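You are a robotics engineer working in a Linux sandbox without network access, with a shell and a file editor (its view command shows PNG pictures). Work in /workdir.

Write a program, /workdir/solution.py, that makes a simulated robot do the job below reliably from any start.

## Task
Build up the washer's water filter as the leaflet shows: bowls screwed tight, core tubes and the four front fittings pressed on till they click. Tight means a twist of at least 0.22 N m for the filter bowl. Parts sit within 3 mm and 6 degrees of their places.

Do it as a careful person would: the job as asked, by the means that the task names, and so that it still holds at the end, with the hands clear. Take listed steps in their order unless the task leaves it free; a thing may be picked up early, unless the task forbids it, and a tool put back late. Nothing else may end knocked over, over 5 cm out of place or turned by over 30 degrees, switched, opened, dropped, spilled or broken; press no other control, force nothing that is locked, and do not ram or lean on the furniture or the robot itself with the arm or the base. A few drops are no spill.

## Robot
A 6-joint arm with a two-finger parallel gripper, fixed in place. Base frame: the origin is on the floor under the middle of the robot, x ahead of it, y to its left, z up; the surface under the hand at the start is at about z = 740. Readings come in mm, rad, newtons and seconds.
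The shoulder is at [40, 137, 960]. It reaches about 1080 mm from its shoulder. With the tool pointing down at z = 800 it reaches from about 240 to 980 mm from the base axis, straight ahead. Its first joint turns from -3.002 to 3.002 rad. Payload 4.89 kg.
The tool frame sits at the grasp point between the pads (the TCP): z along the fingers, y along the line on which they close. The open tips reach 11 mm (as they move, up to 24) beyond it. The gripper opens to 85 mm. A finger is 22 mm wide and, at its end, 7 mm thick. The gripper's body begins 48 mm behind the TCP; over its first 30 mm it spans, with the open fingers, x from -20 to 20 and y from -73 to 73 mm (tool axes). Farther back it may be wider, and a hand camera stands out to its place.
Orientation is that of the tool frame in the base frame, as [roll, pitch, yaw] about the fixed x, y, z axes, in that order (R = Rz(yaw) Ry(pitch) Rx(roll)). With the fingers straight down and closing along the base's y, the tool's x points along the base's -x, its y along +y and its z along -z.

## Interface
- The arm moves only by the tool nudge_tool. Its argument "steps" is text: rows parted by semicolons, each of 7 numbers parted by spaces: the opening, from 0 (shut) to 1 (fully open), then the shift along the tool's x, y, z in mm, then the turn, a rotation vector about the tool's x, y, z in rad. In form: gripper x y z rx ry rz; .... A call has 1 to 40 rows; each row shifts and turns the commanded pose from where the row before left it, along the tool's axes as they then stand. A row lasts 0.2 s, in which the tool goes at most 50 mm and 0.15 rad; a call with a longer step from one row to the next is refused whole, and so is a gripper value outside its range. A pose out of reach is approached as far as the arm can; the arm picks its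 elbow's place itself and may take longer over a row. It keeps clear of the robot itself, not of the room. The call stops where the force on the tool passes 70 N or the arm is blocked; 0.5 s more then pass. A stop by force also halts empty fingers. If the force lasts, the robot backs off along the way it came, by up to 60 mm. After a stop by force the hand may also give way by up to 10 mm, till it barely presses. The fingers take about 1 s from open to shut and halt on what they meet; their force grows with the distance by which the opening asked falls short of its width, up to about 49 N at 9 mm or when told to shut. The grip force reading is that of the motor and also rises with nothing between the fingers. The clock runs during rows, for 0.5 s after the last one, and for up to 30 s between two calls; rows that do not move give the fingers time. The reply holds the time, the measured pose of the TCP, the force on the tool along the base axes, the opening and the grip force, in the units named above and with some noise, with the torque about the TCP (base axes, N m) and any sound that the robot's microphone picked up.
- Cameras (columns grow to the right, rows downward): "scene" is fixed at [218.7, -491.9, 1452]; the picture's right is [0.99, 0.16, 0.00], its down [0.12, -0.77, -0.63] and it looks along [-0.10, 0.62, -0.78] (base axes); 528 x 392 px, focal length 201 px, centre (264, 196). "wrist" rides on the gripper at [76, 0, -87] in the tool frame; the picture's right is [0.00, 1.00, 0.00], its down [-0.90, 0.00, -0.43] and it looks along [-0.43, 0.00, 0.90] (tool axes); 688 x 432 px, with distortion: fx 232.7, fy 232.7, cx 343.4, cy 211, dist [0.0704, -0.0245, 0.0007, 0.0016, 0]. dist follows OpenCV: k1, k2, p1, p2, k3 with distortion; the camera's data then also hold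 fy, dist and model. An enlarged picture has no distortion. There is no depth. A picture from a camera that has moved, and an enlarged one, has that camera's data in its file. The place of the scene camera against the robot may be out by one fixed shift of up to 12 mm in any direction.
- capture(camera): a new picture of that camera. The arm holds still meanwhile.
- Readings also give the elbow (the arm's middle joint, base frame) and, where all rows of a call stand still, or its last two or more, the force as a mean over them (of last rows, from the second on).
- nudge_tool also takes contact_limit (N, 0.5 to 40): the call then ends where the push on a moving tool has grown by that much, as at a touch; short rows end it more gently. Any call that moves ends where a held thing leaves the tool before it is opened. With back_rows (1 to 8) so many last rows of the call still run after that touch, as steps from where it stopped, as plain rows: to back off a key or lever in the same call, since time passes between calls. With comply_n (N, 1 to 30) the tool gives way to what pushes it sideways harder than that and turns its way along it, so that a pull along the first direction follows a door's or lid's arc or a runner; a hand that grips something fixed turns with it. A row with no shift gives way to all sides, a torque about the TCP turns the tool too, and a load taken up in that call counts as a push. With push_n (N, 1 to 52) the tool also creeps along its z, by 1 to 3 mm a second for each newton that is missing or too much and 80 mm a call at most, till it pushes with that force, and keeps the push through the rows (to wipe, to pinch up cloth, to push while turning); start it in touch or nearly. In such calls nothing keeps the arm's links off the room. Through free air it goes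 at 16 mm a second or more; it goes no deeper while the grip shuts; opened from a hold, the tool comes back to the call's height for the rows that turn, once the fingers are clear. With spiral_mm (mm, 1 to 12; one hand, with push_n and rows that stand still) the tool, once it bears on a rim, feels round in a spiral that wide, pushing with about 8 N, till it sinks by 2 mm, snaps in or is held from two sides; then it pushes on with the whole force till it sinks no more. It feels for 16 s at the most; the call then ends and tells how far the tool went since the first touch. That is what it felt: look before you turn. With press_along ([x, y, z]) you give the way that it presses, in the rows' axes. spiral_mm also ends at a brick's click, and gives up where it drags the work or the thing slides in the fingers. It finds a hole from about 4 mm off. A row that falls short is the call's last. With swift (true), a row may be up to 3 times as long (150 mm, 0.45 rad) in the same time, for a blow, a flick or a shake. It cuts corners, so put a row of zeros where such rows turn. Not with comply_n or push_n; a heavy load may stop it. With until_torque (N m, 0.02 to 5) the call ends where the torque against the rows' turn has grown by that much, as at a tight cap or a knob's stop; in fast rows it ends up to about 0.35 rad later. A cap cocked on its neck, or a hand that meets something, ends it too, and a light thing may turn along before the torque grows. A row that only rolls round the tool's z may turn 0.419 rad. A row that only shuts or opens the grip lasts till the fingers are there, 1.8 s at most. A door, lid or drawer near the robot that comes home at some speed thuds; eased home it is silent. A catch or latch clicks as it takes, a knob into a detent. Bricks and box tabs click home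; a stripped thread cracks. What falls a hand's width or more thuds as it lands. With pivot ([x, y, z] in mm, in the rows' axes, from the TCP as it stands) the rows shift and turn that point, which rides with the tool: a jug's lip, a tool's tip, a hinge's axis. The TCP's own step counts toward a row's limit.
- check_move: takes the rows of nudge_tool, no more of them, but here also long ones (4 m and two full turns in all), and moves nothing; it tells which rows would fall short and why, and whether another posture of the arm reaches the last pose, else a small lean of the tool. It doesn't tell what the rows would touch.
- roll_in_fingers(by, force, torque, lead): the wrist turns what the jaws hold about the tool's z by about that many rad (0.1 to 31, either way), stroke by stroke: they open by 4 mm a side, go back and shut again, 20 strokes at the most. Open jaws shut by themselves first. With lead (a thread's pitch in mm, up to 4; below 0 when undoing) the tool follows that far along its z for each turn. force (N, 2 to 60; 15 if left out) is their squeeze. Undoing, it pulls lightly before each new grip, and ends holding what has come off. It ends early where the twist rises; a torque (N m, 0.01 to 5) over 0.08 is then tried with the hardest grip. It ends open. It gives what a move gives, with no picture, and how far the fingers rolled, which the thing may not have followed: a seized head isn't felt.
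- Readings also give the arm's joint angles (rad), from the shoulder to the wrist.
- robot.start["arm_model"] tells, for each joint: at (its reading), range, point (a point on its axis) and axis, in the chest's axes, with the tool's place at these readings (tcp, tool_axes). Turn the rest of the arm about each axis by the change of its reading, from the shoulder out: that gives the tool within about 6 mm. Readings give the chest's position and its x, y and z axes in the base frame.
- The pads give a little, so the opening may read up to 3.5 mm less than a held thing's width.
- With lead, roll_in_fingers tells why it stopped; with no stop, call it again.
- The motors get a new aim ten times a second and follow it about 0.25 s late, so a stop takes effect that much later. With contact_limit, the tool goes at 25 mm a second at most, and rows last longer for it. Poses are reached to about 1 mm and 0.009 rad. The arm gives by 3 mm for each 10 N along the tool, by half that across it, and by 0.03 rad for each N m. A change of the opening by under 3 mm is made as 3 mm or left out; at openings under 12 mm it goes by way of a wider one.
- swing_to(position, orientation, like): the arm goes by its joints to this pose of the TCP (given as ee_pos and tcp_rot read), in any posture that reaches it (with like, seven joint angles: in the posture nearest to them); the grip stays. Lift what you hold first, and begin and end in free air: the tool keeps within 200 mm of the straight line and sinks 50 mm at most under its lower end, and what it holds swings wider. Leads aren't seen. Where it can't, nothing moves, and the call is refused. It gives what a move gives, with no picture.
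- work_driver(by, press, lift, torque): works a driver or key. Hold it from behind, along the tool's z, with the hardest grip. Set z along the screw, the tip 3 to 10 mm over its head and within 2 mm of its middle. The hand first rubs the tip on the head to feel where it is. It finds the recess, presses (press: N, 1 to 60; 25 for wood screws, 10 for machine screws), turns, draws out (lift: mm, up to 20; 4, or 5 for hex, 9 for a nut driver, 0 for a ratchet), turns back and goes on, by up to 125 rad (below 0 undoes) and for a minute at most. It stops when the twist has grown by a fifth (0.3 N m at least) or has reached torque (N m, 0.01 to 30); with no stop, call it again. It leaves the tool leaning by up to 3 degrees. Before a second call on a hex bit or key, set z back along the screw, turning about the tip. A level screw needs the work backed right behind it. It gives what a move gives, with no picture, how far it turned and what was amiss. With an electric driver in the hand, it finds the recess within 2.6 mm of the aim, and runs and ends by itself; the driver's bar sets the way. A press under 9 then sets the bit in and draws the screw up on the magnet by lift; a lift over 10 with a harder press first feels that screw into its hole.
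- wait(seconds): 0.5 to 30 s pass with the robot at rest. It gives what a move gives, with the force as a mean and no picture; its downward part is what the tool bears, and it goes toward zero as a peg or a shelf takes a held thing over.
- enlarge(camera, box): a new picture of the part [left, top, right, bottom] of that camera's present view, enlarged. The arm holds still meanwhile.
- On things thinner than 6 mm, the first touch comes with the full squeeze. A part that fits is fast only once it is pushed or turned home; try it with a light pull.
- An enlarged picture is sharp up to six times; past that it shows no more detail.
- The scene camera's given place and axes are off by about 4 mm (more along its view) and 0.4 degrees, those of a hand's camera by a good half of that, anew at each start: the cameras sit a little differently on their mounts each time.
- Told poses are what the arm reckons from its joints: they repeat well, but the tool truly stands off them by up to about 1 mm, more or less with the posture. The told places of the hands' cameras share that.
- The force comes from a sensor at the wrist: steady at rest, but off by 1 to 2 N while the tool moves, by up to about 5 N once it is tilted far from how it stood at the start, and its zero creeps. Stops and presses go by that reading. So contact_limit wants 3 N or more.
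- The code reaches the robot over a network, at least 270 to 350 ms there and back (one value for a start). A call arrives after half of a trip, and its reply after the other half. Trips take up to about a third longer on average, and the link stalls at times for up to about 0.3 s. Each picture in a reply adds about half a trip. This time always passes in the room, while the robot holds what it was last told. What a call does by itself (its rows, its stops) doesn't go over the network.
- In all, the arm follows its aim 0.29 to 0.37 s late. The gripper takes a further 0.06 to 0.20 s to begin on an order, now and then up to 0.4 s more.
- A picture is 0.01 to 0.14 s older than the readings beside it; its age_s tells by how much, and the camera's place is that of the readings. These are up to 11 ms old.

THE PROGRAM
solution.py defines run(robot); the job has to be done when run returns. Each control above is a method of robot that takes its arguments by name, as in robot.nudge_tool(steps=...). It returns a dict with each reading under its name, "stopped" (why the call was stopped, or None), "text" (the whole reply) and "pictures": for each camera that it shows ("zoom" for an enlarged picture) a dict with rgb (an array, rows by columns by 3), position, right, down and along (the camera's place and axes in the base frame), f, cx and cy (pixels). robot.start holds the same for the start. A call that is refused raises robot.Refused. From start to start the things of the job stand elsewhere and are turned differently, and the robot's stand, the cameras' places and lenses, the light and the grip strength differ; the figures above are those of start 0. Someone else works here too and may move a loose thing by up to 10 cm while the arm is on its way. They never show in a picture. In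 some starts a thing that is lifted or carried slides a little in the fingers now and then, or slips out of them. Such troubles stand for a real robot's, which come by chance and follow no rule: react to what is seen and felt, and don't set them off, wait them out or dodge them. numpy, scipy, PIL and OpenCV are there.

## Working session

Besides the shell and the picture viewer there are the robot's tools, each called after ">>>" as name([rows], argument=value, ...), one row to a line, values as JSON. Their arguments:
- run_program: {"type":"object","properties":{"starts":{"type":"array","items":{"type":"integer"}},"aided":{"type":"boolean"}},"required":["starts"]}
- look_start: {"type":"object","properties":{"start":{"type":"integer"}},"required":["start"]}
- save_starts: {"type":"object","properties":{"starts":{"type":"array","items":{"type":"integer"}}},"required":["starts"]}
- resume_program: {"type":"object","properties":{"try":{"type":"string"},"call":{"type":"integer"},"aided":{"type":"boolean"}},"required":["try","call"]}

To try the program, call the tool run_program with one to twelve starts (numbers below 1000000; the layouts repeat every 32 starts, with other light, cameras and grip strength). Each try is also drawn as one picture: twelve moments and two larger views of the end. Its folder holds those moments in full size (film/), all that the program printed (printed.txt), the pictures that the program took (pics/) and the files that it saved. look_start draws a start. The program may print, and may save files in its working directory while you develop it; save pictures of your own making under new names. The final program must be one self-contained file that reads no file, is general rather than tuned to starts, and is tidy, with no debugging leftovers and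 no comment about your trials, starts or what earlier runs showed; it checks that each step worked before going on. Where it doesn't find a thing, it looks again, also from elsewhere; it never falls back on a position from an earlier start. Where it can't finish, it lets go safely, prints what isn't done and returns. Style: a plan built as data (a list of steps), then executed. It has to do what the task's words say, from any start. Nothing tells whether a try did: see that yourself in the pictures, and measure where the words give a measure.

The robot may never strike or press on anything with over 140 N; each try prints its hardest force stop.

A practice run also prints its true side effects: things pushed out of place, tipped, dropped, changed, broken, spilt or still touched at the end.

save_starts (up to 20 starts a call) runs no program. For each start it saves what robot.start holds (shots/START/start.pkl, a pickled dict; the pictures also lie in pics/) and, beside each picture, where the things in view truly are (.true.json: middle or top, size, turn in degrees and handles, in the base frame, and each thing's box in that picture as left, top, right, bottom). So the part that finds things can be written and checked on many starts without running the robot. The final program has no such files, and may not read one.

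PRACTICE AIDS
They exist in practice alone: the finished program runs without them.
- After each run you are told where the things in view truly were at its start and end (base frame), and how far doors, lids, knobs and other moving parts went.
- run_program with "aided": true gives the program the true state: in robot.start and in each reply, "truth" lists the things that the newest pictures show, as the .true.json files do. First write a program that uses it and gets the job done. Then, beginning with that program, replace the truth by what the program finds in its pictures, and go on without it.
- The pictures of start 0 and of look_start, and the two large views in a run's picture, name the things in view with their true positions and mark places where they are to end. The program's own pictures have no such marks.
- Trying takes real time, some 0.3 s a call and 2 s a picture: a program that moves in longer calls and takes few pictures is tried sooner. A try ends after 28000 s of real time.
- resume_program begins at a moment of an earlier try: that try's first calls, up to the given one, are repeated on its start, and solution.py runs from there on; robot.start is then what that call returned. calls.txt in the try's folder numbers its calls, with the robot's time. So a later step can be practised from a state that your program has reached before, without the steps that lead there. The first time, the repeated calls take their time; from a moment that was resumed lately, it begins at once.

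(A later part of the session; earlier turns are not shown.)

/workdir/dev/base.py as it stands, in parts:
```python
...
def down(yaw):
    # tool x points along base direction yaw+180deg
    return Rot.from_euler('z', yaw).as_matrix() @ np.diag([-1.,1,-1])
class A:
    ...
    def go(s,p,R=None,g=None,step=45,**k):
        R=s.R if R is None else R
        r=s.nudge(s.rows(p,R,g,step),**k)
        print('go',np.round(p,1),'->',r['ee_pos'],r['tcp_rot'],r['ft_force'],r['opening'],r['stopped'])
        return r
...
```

>>> run_program(starts=[0], aided=true)

```text
start 0: the program ran to its end; ended at 20 s after 22 calls; force stops 0; side effects: none; picture: runs/006_start0/film.png
truly, at the start (base frame, mm): filter head middle [626.0, 263.0, 763.0], turned 34.0 degrees; seal ring middle [339.0, 481.0, 755.0], turned -45.0 degrees; sediment cartridge middle [615.0, 516.0, 780.0], turned -45.0 degrees; cartridge cap middle [442.0, 583.0, 752.0], turned -45.0 degrees; seal ring middle [399.0, 421.0, 755.0], turned -45.0 degrees; carbon cartridge middle [495.0, 636.0, 780.0], turned -45.0 degrees; cartridge cap middle [502.0, 523.0, 752.0], turned -45.0 degrees; seal ring middle [459.0, 361.0, 755.0], turned -45.0 degrees; resin cartridge middle [555.0, 576.0, 780.0], turned -45.0 degrees; cartridge cap middle [562.0, 463.0, 752.0], turned -45.0 degrees; core tube middle [392.0, 534.0, 784.0], turned -45.0 degrees; filter bowl middle [916.0, 194.0, 793.0], turned -45.0 degrees; core tube middle [452.0, 474.0, 784.0], turned -45.0 degrees; filter bowl middle [976.0, 134.0, 793.0], turned -45.0 degrees; core tube middle [513.0, 414.0, 784.0], turned -45.0 degrees; filter bowl middle [1036.0, 74.0, 793.0], turned -45.0 degrees
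truly, at the end (base frame, mm): filter head middle [626.0, 263.0, 763.0], turned 34.0 degrees; sediment cartridge middle [615.0, 516.0, 780.0], turned -45.0 degrees; carbon cartridge middle [495.0, 636.0, 780.0], turned -45.0 degrees; seal ring middle [459.0, 361.0, 755.0], turned -45.0 degrees; resin cartridge middle [555.0, 576.0, 780.0], turned -45.0 degrees; cartridge cap middle [562.0, 463.0, 752.0], turned -45.0 degrees; core tube middle [392.0, 534.0, 784.0], turned -45.0 degrees; filter bowl middle [916.0, 194.0, 793.0], turned -45.0 degrees; core tube middle [452.0, 474.0, 784.0], turned -45.0 degrees; filter bowl middle [976.0, 134.0, 793.0], turned -45.0 degrees; core tube middle [513.0, 414.0, 784.0], turned -45.0 degrees; filter bowl middle [1036.0, 74.0, 793.0], turned -45.0 degrees; inlet hose tail middle [785.0, 42.0, 767.0], turned -45.0 degrees; outlet hose tail middle [951.0, 10.0, 767.0], turned -45.0 degrees; pressure gauge middle [838.0, -50.0, 761.0], turned -2.0 degrees; shut-off wheel middle [852.0, 110.0, 759.0], turned -45.0 degrees
e': [495.0, 636.0, 780.0], 'size': [34.0, 34.0, 70.0], 'yaw': -45.0, 'tilt': 0, 'foot_top_z': [745.0, 815.0]}
{'name': 'cartridge cap', 'centre': [442.0, 583.0, 752.0], 'size': [33.0, 33.0, 14.0], 'yaw': -45.0, 'tilt': 0, 'foot_top_z': [745.0, 758.0]}
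{'name': 'cartridge cap', 'centre': [502.0, 523.0, 752.0], 'size': [33.0, 33.0, 14.0], 'yaw': -45.0, 'tilt': 0, 'foot_top_z': [745.0, 758.0]}
{'name': 'cartridge cap', 'centre': [562.0, 463.0, 752.0], 'size': [33.0, 33.0, 14.0], 'yaw': -45.0, 'tilt': 0, 'foot_top_z': [745.0, 758.0]}
{'name': 'core tube', 'centre': [392.0, 534.0, 784.0], 'size': [15.0, 15.0, 79.0], 'yaw': -45.0, 'tilt': 0, 'foot_top_z': [745.0, 824.0]}
{'name': 'core tube', 'centre': [452.0, 474.0, 784.0], 'size': [15.0, 15.0, 79.0], 'yaw': -45.0, 'tilt': 0, 'foot_top_z': [745.0, 824.0]}
{'name': 'core tube', 'centre': [513.0, 414.0, 784.0], 'size': [15.0, 15.0, 79.0], 'yaw': -45.0, 'tilt': 0, 'foot_top_z': [745.0, 824.0]}
{'name': 'filter bowl', 'centre': [916.0, 194.0, 793.0], 'size': [56.0, 56.0, 97.0], 'yaw': -45.0, 'tilt': 0, 'foot_top_z': [745.0, 842.0]}
{'name': 'filter bowl', 'centre': [976.0, 134.0, 793.0], 'size': [56.0, 56.0, 97.0], 'yaw': -45.0, 'tilt': 0, 'foot_top_z': [745.0, 842.0]}
{'name': 'filter bowl', 'centre': [1036.0, 74.0, 793.0], 'size': [56.0, 56.0, 97.0], 'yaw': -45.0, 'tilt': 0, 'foot_top_z': [745.0, 842.0]}
{'name': 'filter head', 'centre': [626.0, 263.0, 763.0], 'size': [274.0, 139.0, 46.0], 'yaw': 34.0, 'tilt': 0, 'foot_top_z': [740.0, 786.0]}
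{'name': 'inlet hose tail', 'centre': [785.0, 42.0, 767.0], 'size': [23.0, 23.0, 45.0], 'yaw': -45.0, 'tilt': 0, 'foot_top_z': [745.0, 790.0]}
{'name': 'outlet hose tail', 'centre': [951.0, 10.0, 767.0], 'size': [23.0, 23.0, 45.0], 'yaw': -45.0, 'tilt': 0, 'foot_top_z': [745.0, 790.0]}
{'name': 'resin cartridge', 'centre': [555.0, 576.0, 780.0], 'size': [34.0, 34.0, 70.0], 'yaw': -45.0, 'tilt': 0, 'foot_top_z': [745.0, 815.0]}
{'name': 'seal ring', 'centre': [339.0, 481.0, 755.0], 'size': [56.0, 56.0, 4.0], 'yaw': -45.0, 'tilt': 0, 'foot_top_z': [753.0, 757.0]}
{'name': 'seal ring', 'centre': [399.0, 421.0, 755.0], 'size': [56.0, 56.0, 4.0], 'yaw': -45.0, 'tilt': 0, 'foot_top_z': [753.0, 757.0]}
{'name': 'seal ring', 'centre': [459.0, 361.0, 755.0], 'size': [56.0, 56.0, 4.0], 'yaw': -45.0, 'tilt': 0, 'foot_top_z': [753.0, 757.0]}
{'name': 'sediment cartridge', 'centre': [615.0, 516.0, 780.0], 'size': [34.0, 34.0, 70.0], 'yaw': -45.0, 'tilt': 0, 'foot_top_z': [745.0, 815.0]}
```

```bash
cd /workdir; cat runs/006_start0/printed.txt | head -12; cat > dev/mont.py <<'E'
import cv2,glob,numpy as np,sys,os
# usage: mont.py out cols scale files...
out,cols,sc=sys.argv[1],int(sys.argv[2]),float(sys.argv[3])
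ims=[]
for f in sys.argv[4:]:
    im=cv2.imread(f); im=cv2.resize(im,(int(688*sc),int(432*sc)),interpolation=cv2.INTER_AREA if sc<1 else cv2.INTER_CUBIC)
    cv2.putText(im,'/'.join(f.split('/')[-3::2]),(4,16),0,0.5,(0,255,255),1); ims.append(im)
while len(ims)%cols: ims.append(ims[0]*0)
cv2.imwrite(out,np.vstack([np.hstack(ims[i:i+cols]) for i in range(0,len(ims),cols)]))
E
ls runs/006_start0/pics/*.png; F=($(ls runs/006_start0/pics/*.png | tail -n +3)); python3 dev/mont.py /tmp/a.png 2 1 ${F[@]:0:5};  python3 dev/mont.py /tmp/b.png 2 1 ${F[@]:5:6};  python3 dev/mont.py /tmp/c.png 2 1 ${F[@]:11:6}
```

```text
go [640 280 900] -> [640.3, 279.8, 899.4] [-3.14, -0.002, -2.354] [0.2, -0.3, -0.2] 85.0 None
go [640 280 960] -> [639.3, 279.7, 960.0] [-3.138, 0.002, -2.356] [0.5, -0.2, -0.7] 85.0 None
go [520 460 900] -> [520.2, 460.6, 901.8] [3.138, -0.002, -2.358] [0.3, 0.1, -0.6] 85.0 None
go [640 280 960] -> [639.6, 279.2, 959.1] [3.14, 0.003, -2.356] [0.4, 0.3, -0.7] 85.0 None
go [880  60 900] -> [880.1, 61.4, 900.1] [3.141, 0.002, -2.356] [0.0, 0.0, -0.3] 85.0 None
{'name': 'carbon cartridge', 'centre': [495.0, 636.0, 780.0], 'size': [34.0, 34.0, 70.0], 'yaw': -45.0, 'tilt': 0, 'foot_top_z': [745.0, 815.0]}
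{'name': 'cartridge cap', 'centre': [442.0, 583.0, 752.0], 'size': [33.0, 33.0, 14.0], 'yaw': -45.0, 'tilt': 0, 'foot_top_z': [745.0, 758.0]}
{'name': 'cartridge cap', 'centre': [502.0, 523.0, 752.0], 'size': [33.0, 33.0, 14.0], 'yaw': -45.0, 'tilt': 0, 'foot_top_z': [745.0, 758.0]}
{'name': 'cartridge cap', 'centre': [562.0, 463.0, 752.0], 'size': [33.0, 33.0, 14.0], 'yaw': -45.0, 'tilt': 0, 'foot_top_z': [745.0, 758.0]}
{'name': 'core tube', 'centre': [392.0, 534.0, 784.0], 'size': [15.0, 15.0, 79.0], 'yaw': -45.0, 'tilt': 0, 'foot_top_z': [745.0, 824.0]}
{'name': 'core tube', 'centre': [452.0, 474.0, 784.0], 'size': [15.0, 15.0, 79.0], 'yaw': -45.0, 'tilt': 0, 'foot_top_z': [745.0, 824.0]}
{'name': 'core tube', 'centre': [513.0, 414.0, 784.0], 'size': [15.0, 15.0, 79.0], 'yaw': -45.0, 'tilt': 0, 'foot_top_z': [745.0, 824.0]}
runs/006_start0/pics/000_scene.png
runs/006_start0/pics/000_wrist.png
runs/006_start0/pics/002_wrist.png
runs/006_start0/pics/003_zoom.png
runs/006_start0/pics/004_zoom.png
runs/006_start0/pics/005_zoom.png
runs/006_start0/pics/006_zoom.png
runs/006_start0/pics/010_wrist.png
runs/006_start0/pics/011_zoom.png
runs/006_start0/pics/012_zoom.png
runs/006_start0/pics/013_zoom.png
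runs/006_start0/pics/014_zoom.png
runs/006_start0/pics/015_zoom.png
runs/006_start0/pics/019_wrist.png
runs/006_start0/pics/020_zoom.png
runs/006_start0/pics/021_zoom.png
runs/006_start0/pics/022_zoom.png
runs/006_start0/pics/024_zoom.png
runs/006_start0/pics/025_zoom.png
```

View /tmp/a.png

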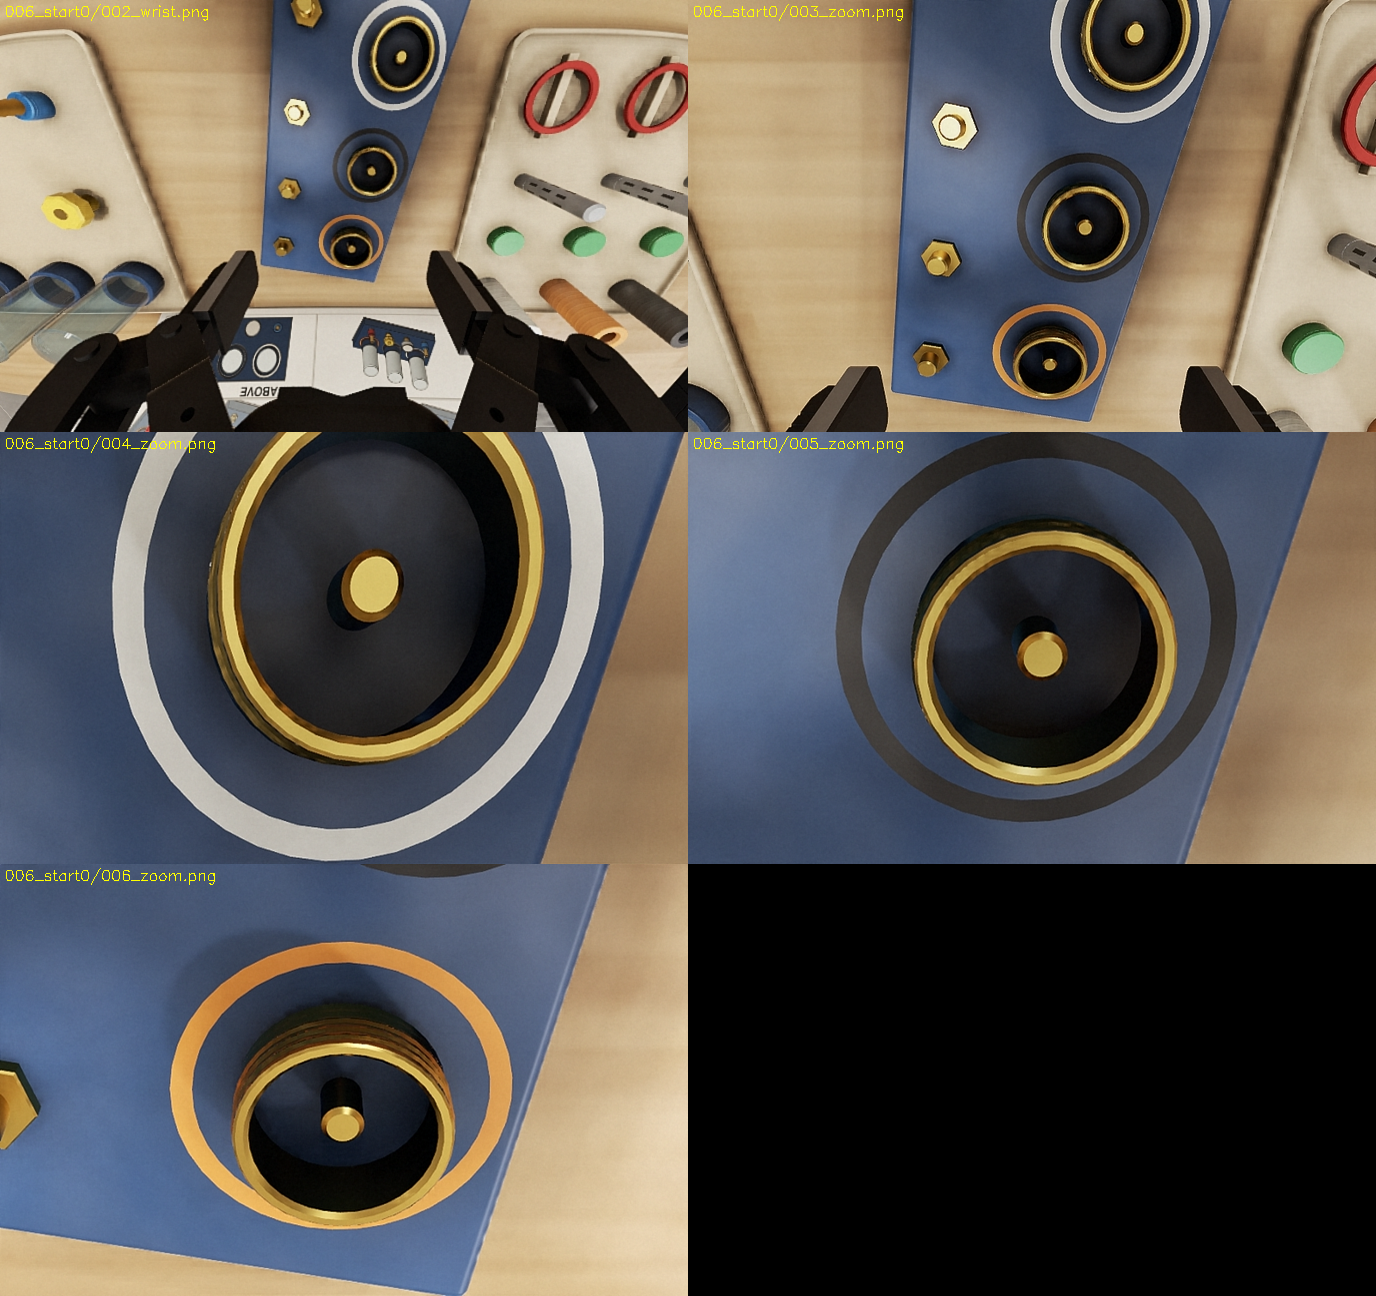

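View /tmp/b.png

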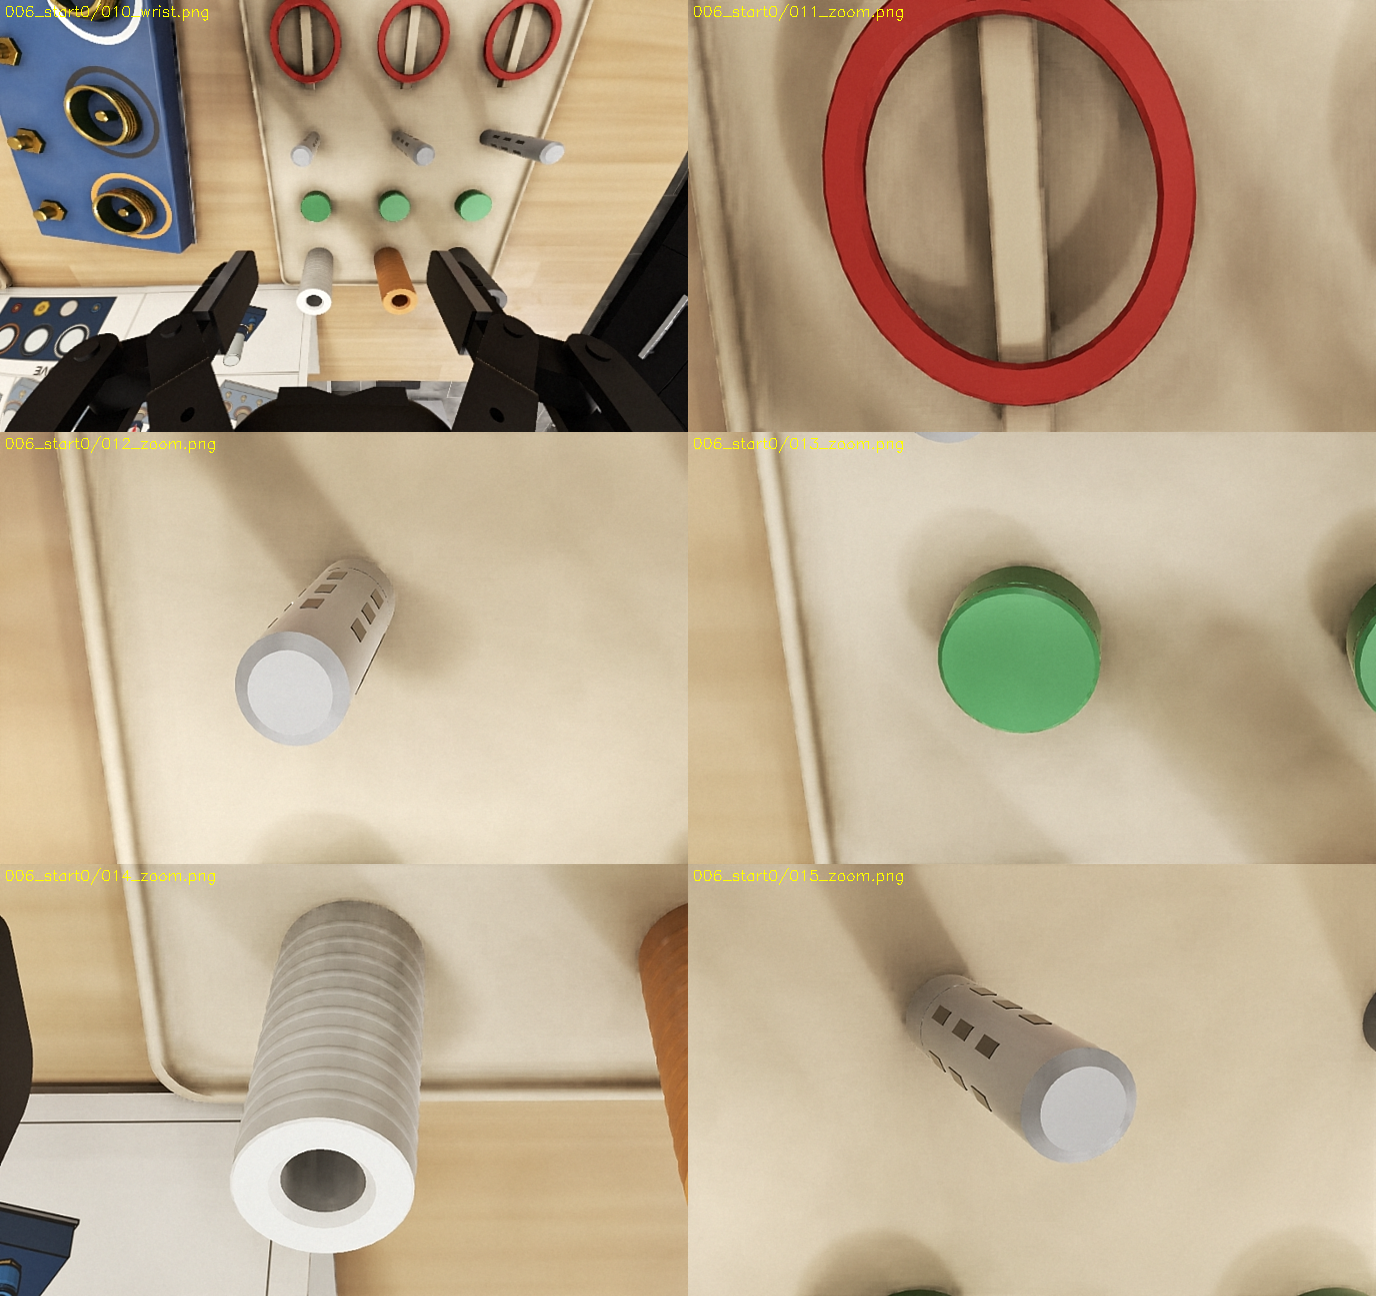

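View /tmp/c.png

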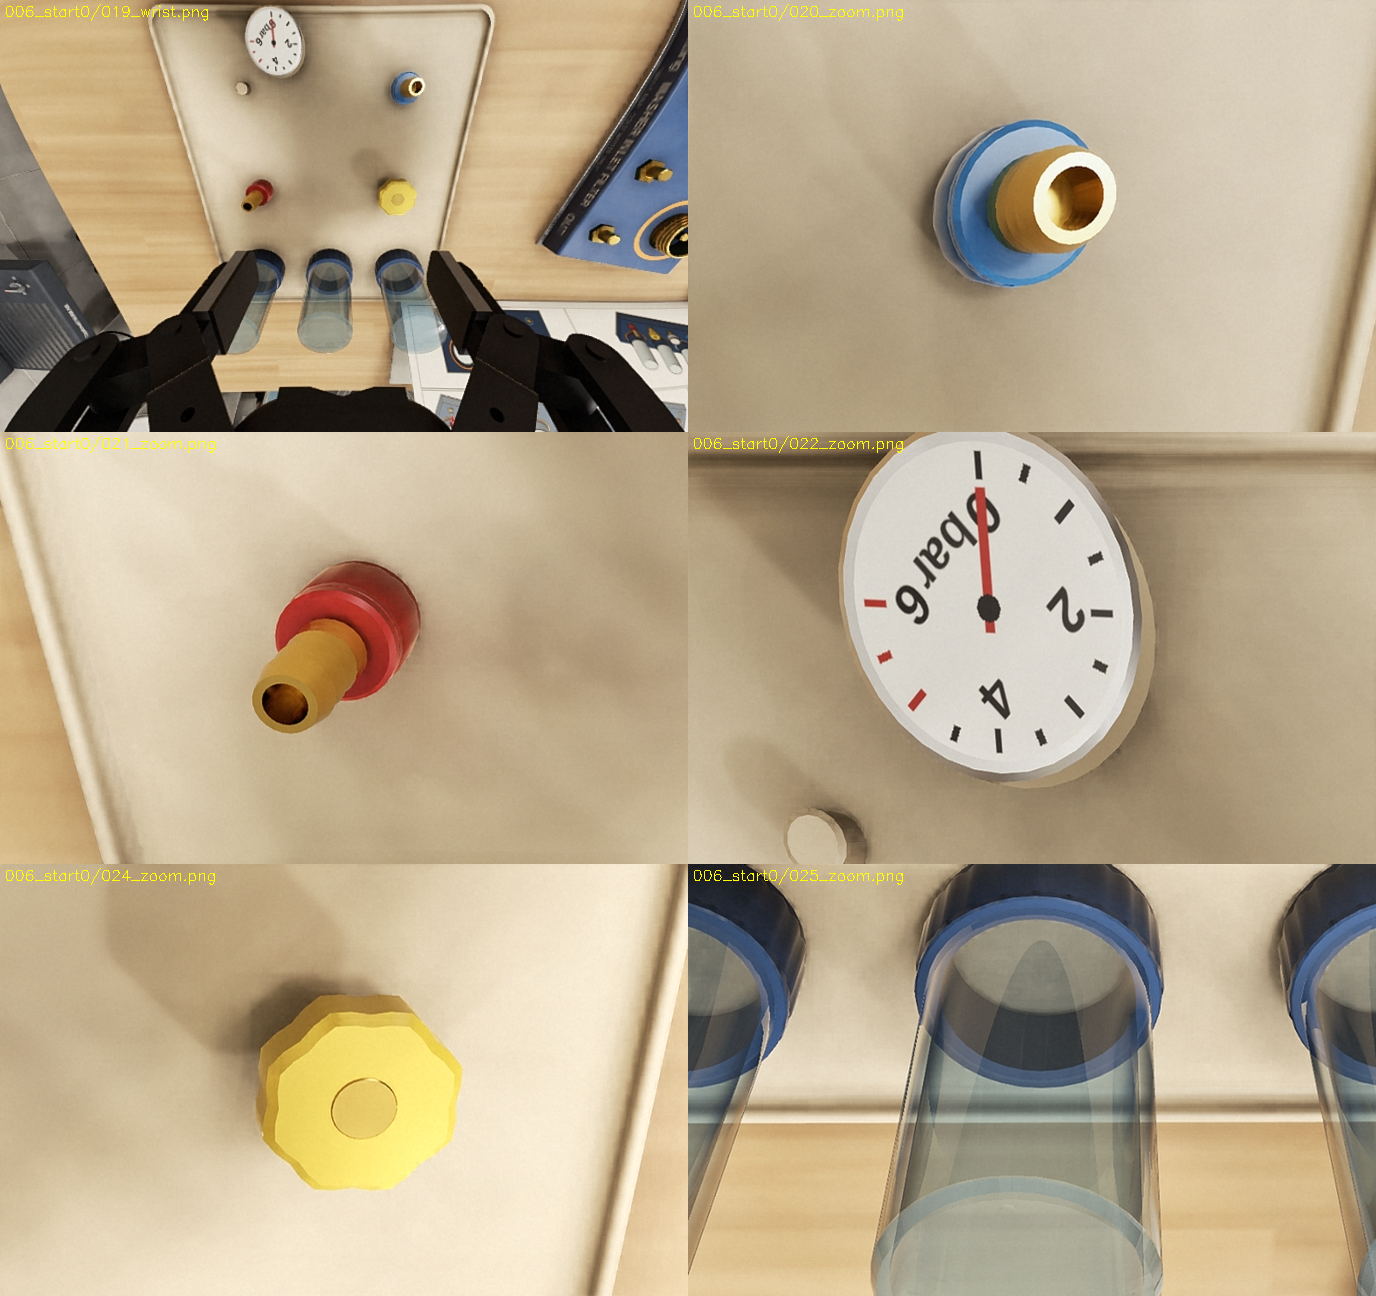

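View /tmp/m_scene1.png

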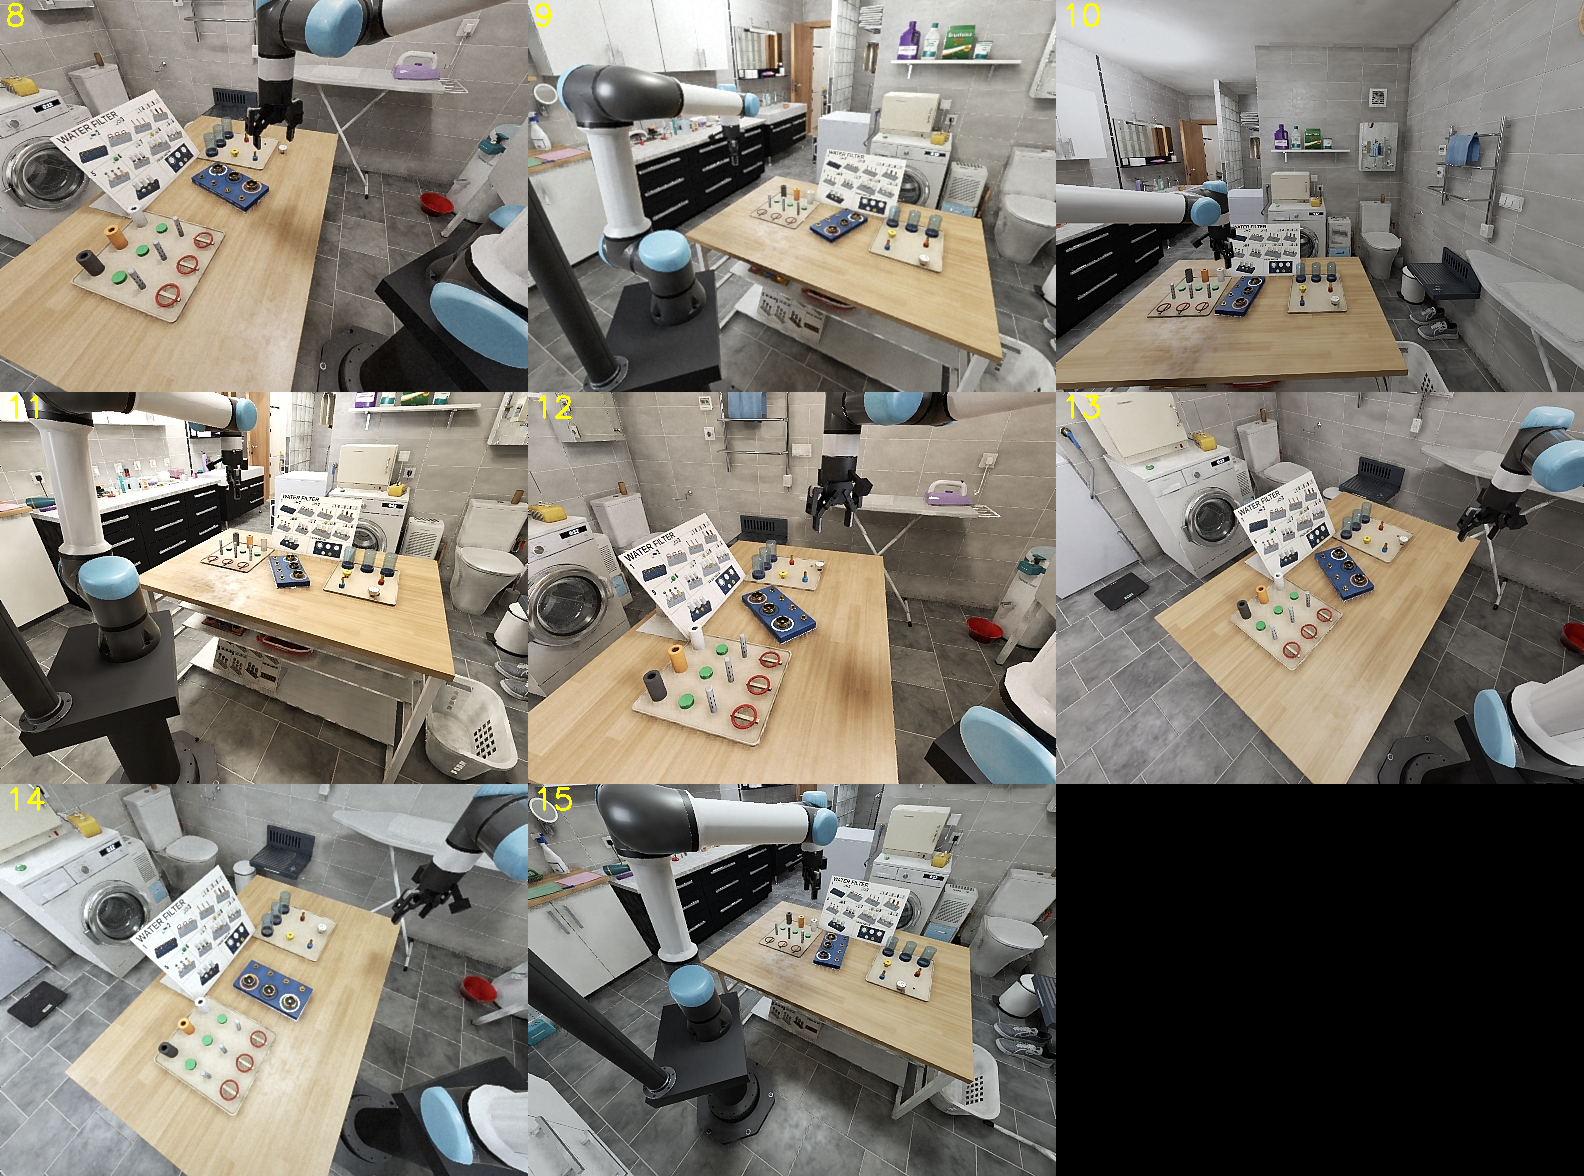

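View /tmp/m_scene2.png

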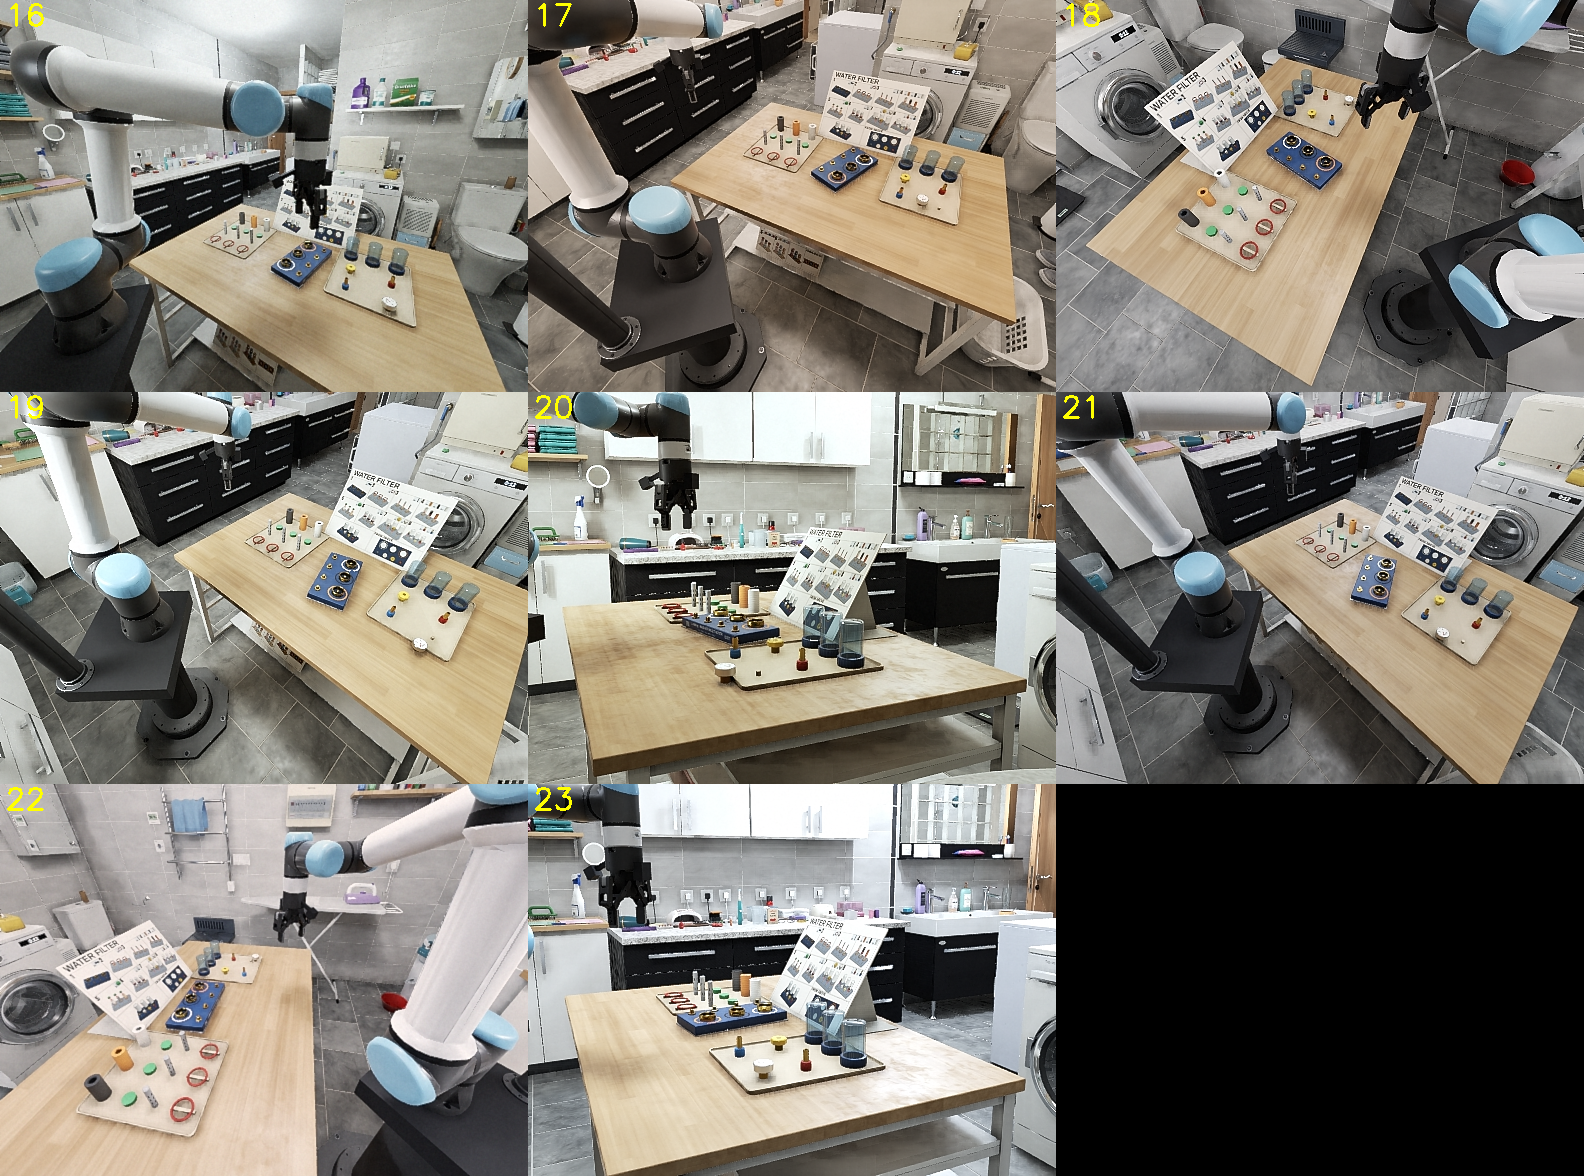

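View /tmp/m_scene3.png

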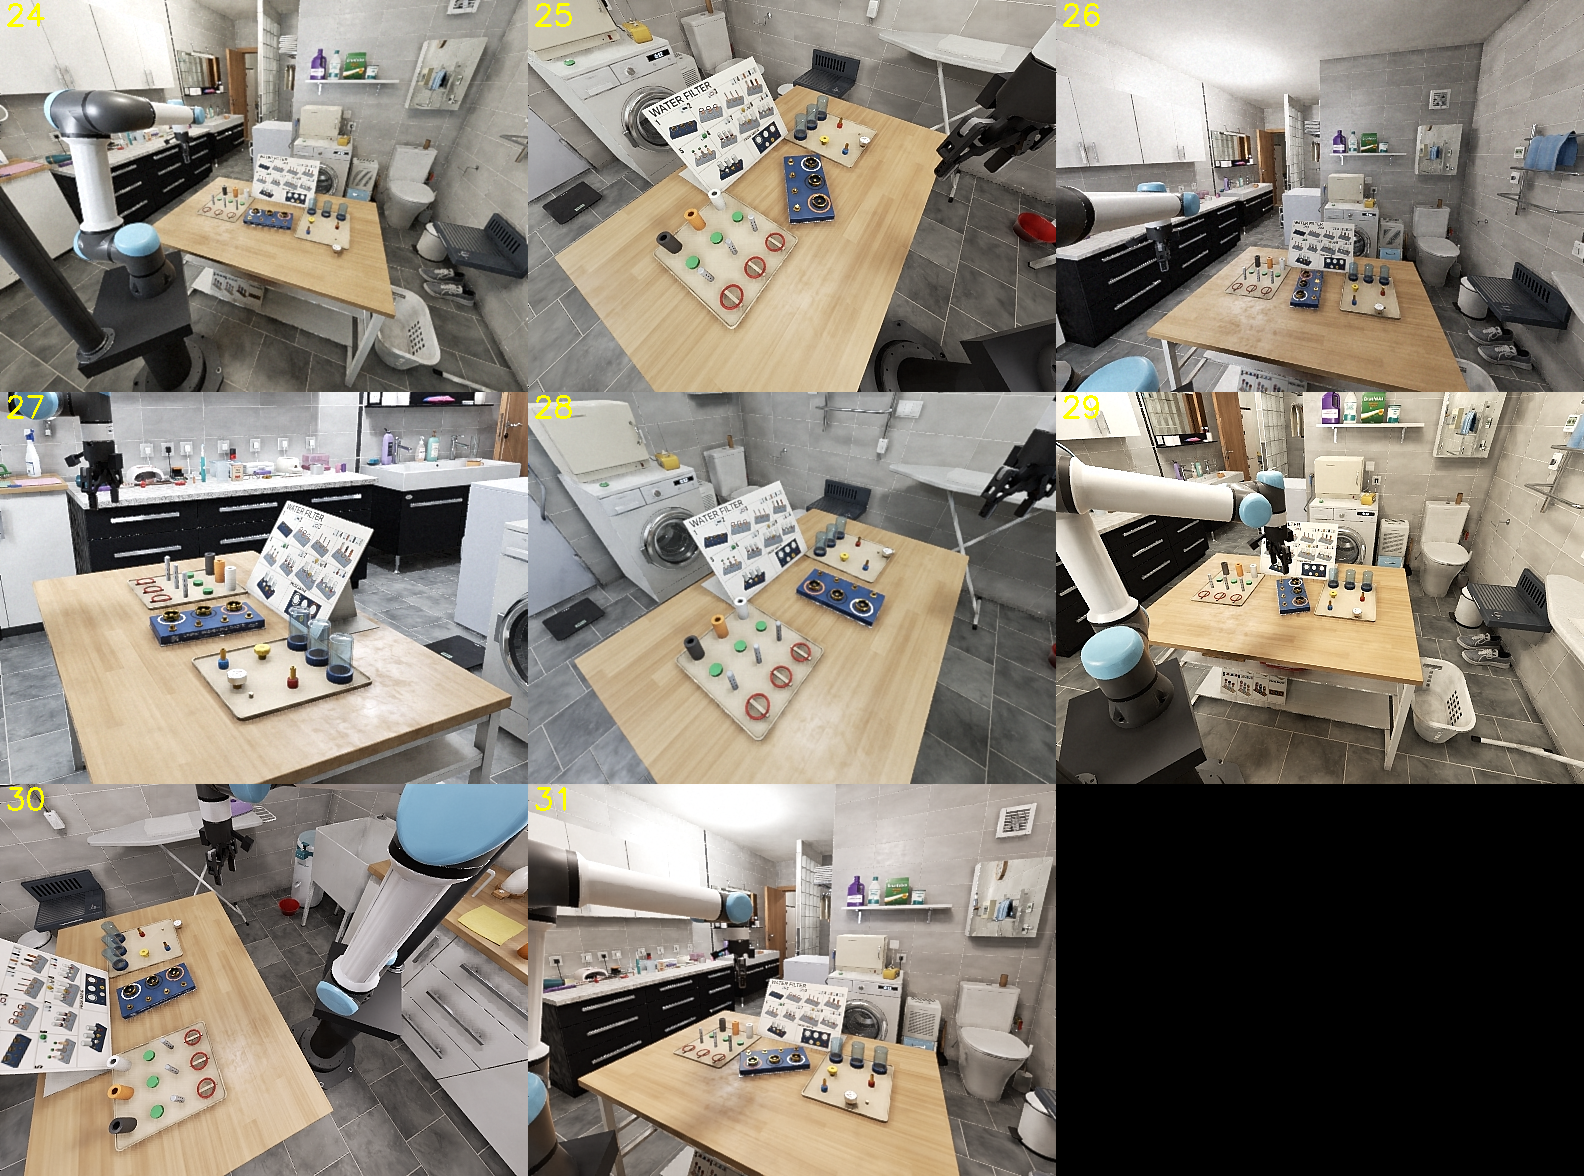

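```bash
cd /workdir; python3 - <<'E'
import json,numpy as np
for s in range(32):
    T={}
    for cam in ['scene','wrist']:
        for t in json.load(open(f'shots/{s}/pics/000_{cam}.true.json'))['things']:
            T[(t['name'],tuple(t['centre']))]=t
    uv=lambda c:np.array([(c[0]-c[1])/2**.5,(c[0]+c[1])/2**.5])
    o=[uv(t['centre']) for t in T.values() if t['name'].startswith('sedi')][0]
    if s==0:
        for k,t in sorted(T.items()): print(k[0],(uv(k[1])-o).round())
        ref=[(k[0],uv(k[1])-o) for k in T]
    dev=max(min(np.linalg.norm(uv(k[1])-o-r) for n,r in ref if n==k[0]) for k in T if k[0] not in('filter head','inlet hose tail'))
    h=[t for t in T.values() if t['name']=='filter head'][0]
    b=max(np.hypot(t['centre'][0]-60,t['centre'][1]) for t in T.values())
    print(s,o.round(),round(dev,1),(uv(h['centre'])-o).round(),(h['yaw']+45+180)%360-180,round(b))
E
```

```text
carbon cartridge [-170.    0.]
cartridge cap [-170.  -75.]
cartridge cap [-85. -75.]
cartridge cap [  0. -75.]
core tube [-170. -145.]
core tube [ -86. -145.]
core tube [   0. -144.]
filter bowl [441. -15.]
filter bowl [525. -15.]
filter bowl [610. -15.]
filter head [ 187. -171.]
resin cartridge [-85.   0.]
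seal ring [-170. -220.]
seal ring [ -86. -220.]
seal ring [  -1. -220.]
sediment cartridge [0. 0.]
0 [ 70. 800.] 0.0 [ 187. -171.] 79.0 979
1 [ 21. 900.] 1.4 [ 231. -185.] 113.0 1027
2 [120. 800.] 1.4 [ 225. -201.] -101.0 1012
3 [170. 800.] 1.4 [ 233. -131.] -2.0 1047
4 [170. 800.] 1.4 [ 219. -184.] 91.0 1047
5 [ 21. 900.] 1.4 [ 223. -123.] 0.0 1027
6 [ 20. 850.] 1.0 [ 231. -197.] -86.0 987
7 [ 21. 900.] 1.4 [ 231. -199.] 73.0 1027
8 [ 21. 900.] 1.4 [ 253. -187.] -109.0 1027
9 [ 70. 900.] 1.4 [ 219. -143.] -110.0 1057
10 [120. 850.] 1.0 [ 160. -140.] -98.0 1050
11 [ 21. 900.] 1.4 [ 209. -186.] -58.0 1027
12 [170. 800.] 1.4 [ 213. -169.] 49.0 1047
13 [ 70. 900.] 1.4 [ 219. -144.] -117.0 1057
14 [-30. 850.] 1.4 [ 192. -172.] 88.0 958
15 [ 70. 851.] 1.4 [ 175. -136.] 99.0 1017
16 [120. 800.] 1.4 [ 273. -157.] 79.0 1012
17 [ 70. 851.] 1.4 [ 221. -155.] -111.0 1017
18 [-30. 900.] 1.0 [ 221. -202.] -103.0 1000
19 [120. 850.] 1.0 [ 228. -198.] -75.0 1050
20 [-30. 800.] 1.4 [ 214. -151.] 14.0 917
21 [ 20. 800.] 1.4 [ 216. -194.] -62.0 947
22 [ 69. 850.] 1.4 [209. -93.] 2.0 1017
23 [ 20. 850.] 1.0 [ 184. -139.] -83.0 987
24 [ 70. 800.] 0.0 [ 221. -177.] 8.0 979
25 [-30. 900.] 1.0 [ 222. -182.] -140.0 1000
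26 [ 21. 900.] 1.4 [ 211. -153.] 96.0 1027
27 [-30. 850.] 1.4 [ 229. -167.] 86.0 958
28 [ 70. 900.] 1.4 [ 257. -204.] 94.0 1057
29 [ 20. 850.] 1.0 [ 257. -146.] -68.0 987
30 [120. 850.] 1.4 [ 248. -138.] -85.0 1050
31 [-30. 850.] 1.4 [ 219. -143.] -145.0 958
```

```bash
cd /workdir; cat >> dev/base.py <<'E'
def proj(pic,P):
    d=np.array(P,float)-pic['position']
    z=d@pic['along']; x=d@pic['right']/z; y=d@pic['down']/z
    r2=x*x+y*y; k=1+0.0704*r2-0.0245*r2*r2
    return pic['cx']+pic['f']*x*k, pic['cy']+pic['f']*y*k
def zoom(robot,pic,P,w=115):
    u,v=proj(pic,P); h=w*432/688
    box=[int(u-w/2),int(v-h/2),int(u+w/2),int(v+h/2)]
    try:
        r=robot.enlarge(camera='wrist',box=box)
        return r
    except robot.Refused as e: print(e)
def view_pose(P,yaw,elev,dist):
    # camera looks at P from direction yaw, elevation elev
    t=np.pi/2-elev-0.444
    R=down(yaw)@Rot.from_euler('y',-t).as_matrix()
    al=R@np.array([-.43,0,.903])
    cam=np.array(P,float)-dist*al
    return cam-R@np.array([76,0,-87.]),R
E
cat dev/base.py > solution.py; cat >> solution.py <<'E'
def run(robot):
    a=A(robot)
    T={}
    def cap():
        r=robot.capture(camera='wrist')
        for t in r['truth']: T[(t['name'],tuple(t['centre']))]=t
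        return r['pictures']['wrist']
    y=np.pi/4
    def at(P,yaw,el,d):
        p,R=view_pose(P,yaw,el,d)
        a.go([a.p[0],a.p[1],980]); a.go([p[0],p[1],980],R); a.go(p,R); return cap()
    pic=at([452,474,780],y,0.3,260)
    for P,w in [([399,421,755],150),([452,474,784],140),([562,463,752],115),([615,516,780],115)]: zoom(robot,pic,P,w)
    pic=at([626,263,770],y+0.5,0.3,260)
    for k in [-80,0]: zoom(robot,pic,[626+k*.829,263+k*.559,775],160)
    pic=at([852,40,770],y-0.2,0.33,230)
    for P in [[785,42,767],[951,10,767],[838,-50,761],[852,110,759],[976,134,793]]: zoom(robot,pic,P,115)
    for k,t in sorted(T.items()):
        if 'gauge' in k[0] or 'wheel' in k[0] or 'leaf' in k[0] or 'tray' in k[0]: print(t)
E
```

```text
(no output)
```

>>> run_program(starts=[0], aided=true)

```text
start 0: the program ran to its end; ended at 25 s after 23 calls; force stops 0; side effects: none; picture: runs/007_start0/film.png
truly, at the start (base frame, mm): filter head middle [626.0, 263.0, 763.0], turned 34.0 degrees; seal ring middle [339.0, 481.0, 755.0], turned -45.0 degrees; sediment cartridge middle [615.0, 516.0, 780.0], turned -45.0 degrees; cartridge cap middle [442.0, 583.0, 752.0], turned -45.0 degrees; seal ring middle [399.0, 421.0, 755.0], turned -45.0 degrees; carbon cartridge middle [495.0, 636.0, 780.0], turned -45.0 degrees; cartridge cap middle [502.0, 523.0, 752.0], turned -45.0 degrees; seal ring middle [459.0, 361.0, 755.0], turned -45.0 degrees; resin cartridge middle [555.0, 576.0, 780.0], turned -45.0 degrees; cartridge cap middle [562.0, 463.0, 752.0], turned -45.0 degrees; core tube middle [392.0, 534.0, 784.0], turned -45.0 degrees; filter bowl middle [916.0, 194.0, 793.0], turned -45.0 degrees; core tube middle [452.0, 474.0, 784.0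], turned -45.0 degrees; filter bowl middle [976.0, 134.0, 793.0], turned -45.0 degrees; core tube middle [513.0, 414.0, 784.0], turned -45.0 degrees; filter bowl middle [1036.0, 74.0, 793.0], turned -45.0 degrees
truly, at the end (base frame, mm): filter head middle [626.0, 263.0, 763.0], turned 34.0 degrees; sediment cartridge middle [615.0, 516.0, 780.0], turned -45.0 degrees; seal ring middle [459.0, 361.0, 755.0], turned -45.0 degrees; core tube middle [392.0, 534.0, 784.0], turned -45.0 degrees; filter bowl middle [916.0, 194.0, 793.0], turned -45.0 degrees; filter bowl middle [976.0, 134.0, 793.0], turned -45.0 degrees; filter bowl middle [1036.0, 74.0, 793.0], turned -45.0 degrees; inlet hose tail middle [785.0, 42.0, 767.0], turned -45.0 degrees; outlet hose tail middle [951.0, 10.0, 767.0], turned -45.0 degrees; pressure gauge middle [838.0, -50.0, 761.0], turned -2.0 degrees; shut-off wheel middle [852.0, 110.0, 759.0], turned -45.0 degrees; bowl tray middle [905.0, 63.0, 748.0], turned -45.0 degrees
go [522.5 202.7 980. ] -> [522.9, 202.6, 980.2] [-3.14, -0.002, 3.142] [0.2, 0.1, -0.5] 85.0 None
go [358. 380. 980.] -> [356.8, 380.1, 980.1] [-3.136, 0.824, -2.356] [-1.2, 0.3, 1.8] 85.0 None
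go [358.  380.  853.7] -> [358.8, 380.0, 853.7] [3.134, 0.828, -2.356] [-1.5, 0.9, 1.9] 85.0 None
go [358.8 380.  980. ] -> [357.7, 379.8, 979.5] [3.133, 0.826, -2.356] [-1.9, 0.7, 1.3] 85.0 None
go [588.6 135.4 980. ] -> [588.6, 135.0, 981.1] [-3.135, 0.827, -1.852] [-0.8, 0.8, 0.4] 85.0 None
go [588.6 135.4 843.7] -> [587.9, 136.4, 844.1] [-3.133, 0.827, -1.852] [-0.4, 0.9, 1.2] 85.0 None
go [587.9 136.4 980. ] -> [588.9, 135.9, 980.1] [-3.133, 0.826, -1.854] [-0.8, 1.0, 0.4] 85.0 None
go [766.7 -16.5 980. ] -> [767.5, -16.6, 978.3] [3.133, 0.791, -2.557] [-2.0, 1.1, 1.3] 85.0 None
go [766.7 -16.5 838. ] -> [767.1, -16.7, 837.6] [3.142, 0.798, -2.56] [-1.5, 0.9, 2.1] 85.0 None
{'name': 'pressure gauge', 'centre': [838.0, -50.0, 761.0], 'size': [41.0, 41.0, 32.0], 'yaw': -2.0, 'tilt': 0, 'foot_top_z': [745.0, 777.0]}
{'name': 'shut-off wheel', 'centre': [852.0, 110.0, 759.0], 'size': [38.0, 38.0, 29.0], 'yaw': -45.0, 'tilt': 0, 'foot_top_z': [745.0, 774.0]}
```

```bash
cd /workdir; F=($(ls runs/007_start0/pics/*.png | tail -n +3)); echo ${F[@]}; python3 dev/mont.py /tmp/a.png 2 1 ${F[@]:1:4} ${F[@]:6:2};  python3 dev/mont.py /tmp/b.png 2 1 ${F[@]:8:6}
```

```text
runs/007_start0/pics/005_wrist.png runs/007_start0/pics/006_zoom.png runs/007_start0/pics/007_zoom.png runs/007_start0/pics/008_zoom.png runs/007_start0/pics/009_zoom.png runs/007_start0/pics/014_wrist.png runs/007_start0/pics/015_zoom.png runs/007_start0/pics/016_zoom.png runs/007_start0/pics/021_wrist.png runs/007_start0/pics/022_zoom.png runs/007_start0/pics/024_zoom.png runs/007_start0/pics/025_zoom.png runs/007_start0/pics/026_zoom.png runs/007_start0/pics/027_zoom.png
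```

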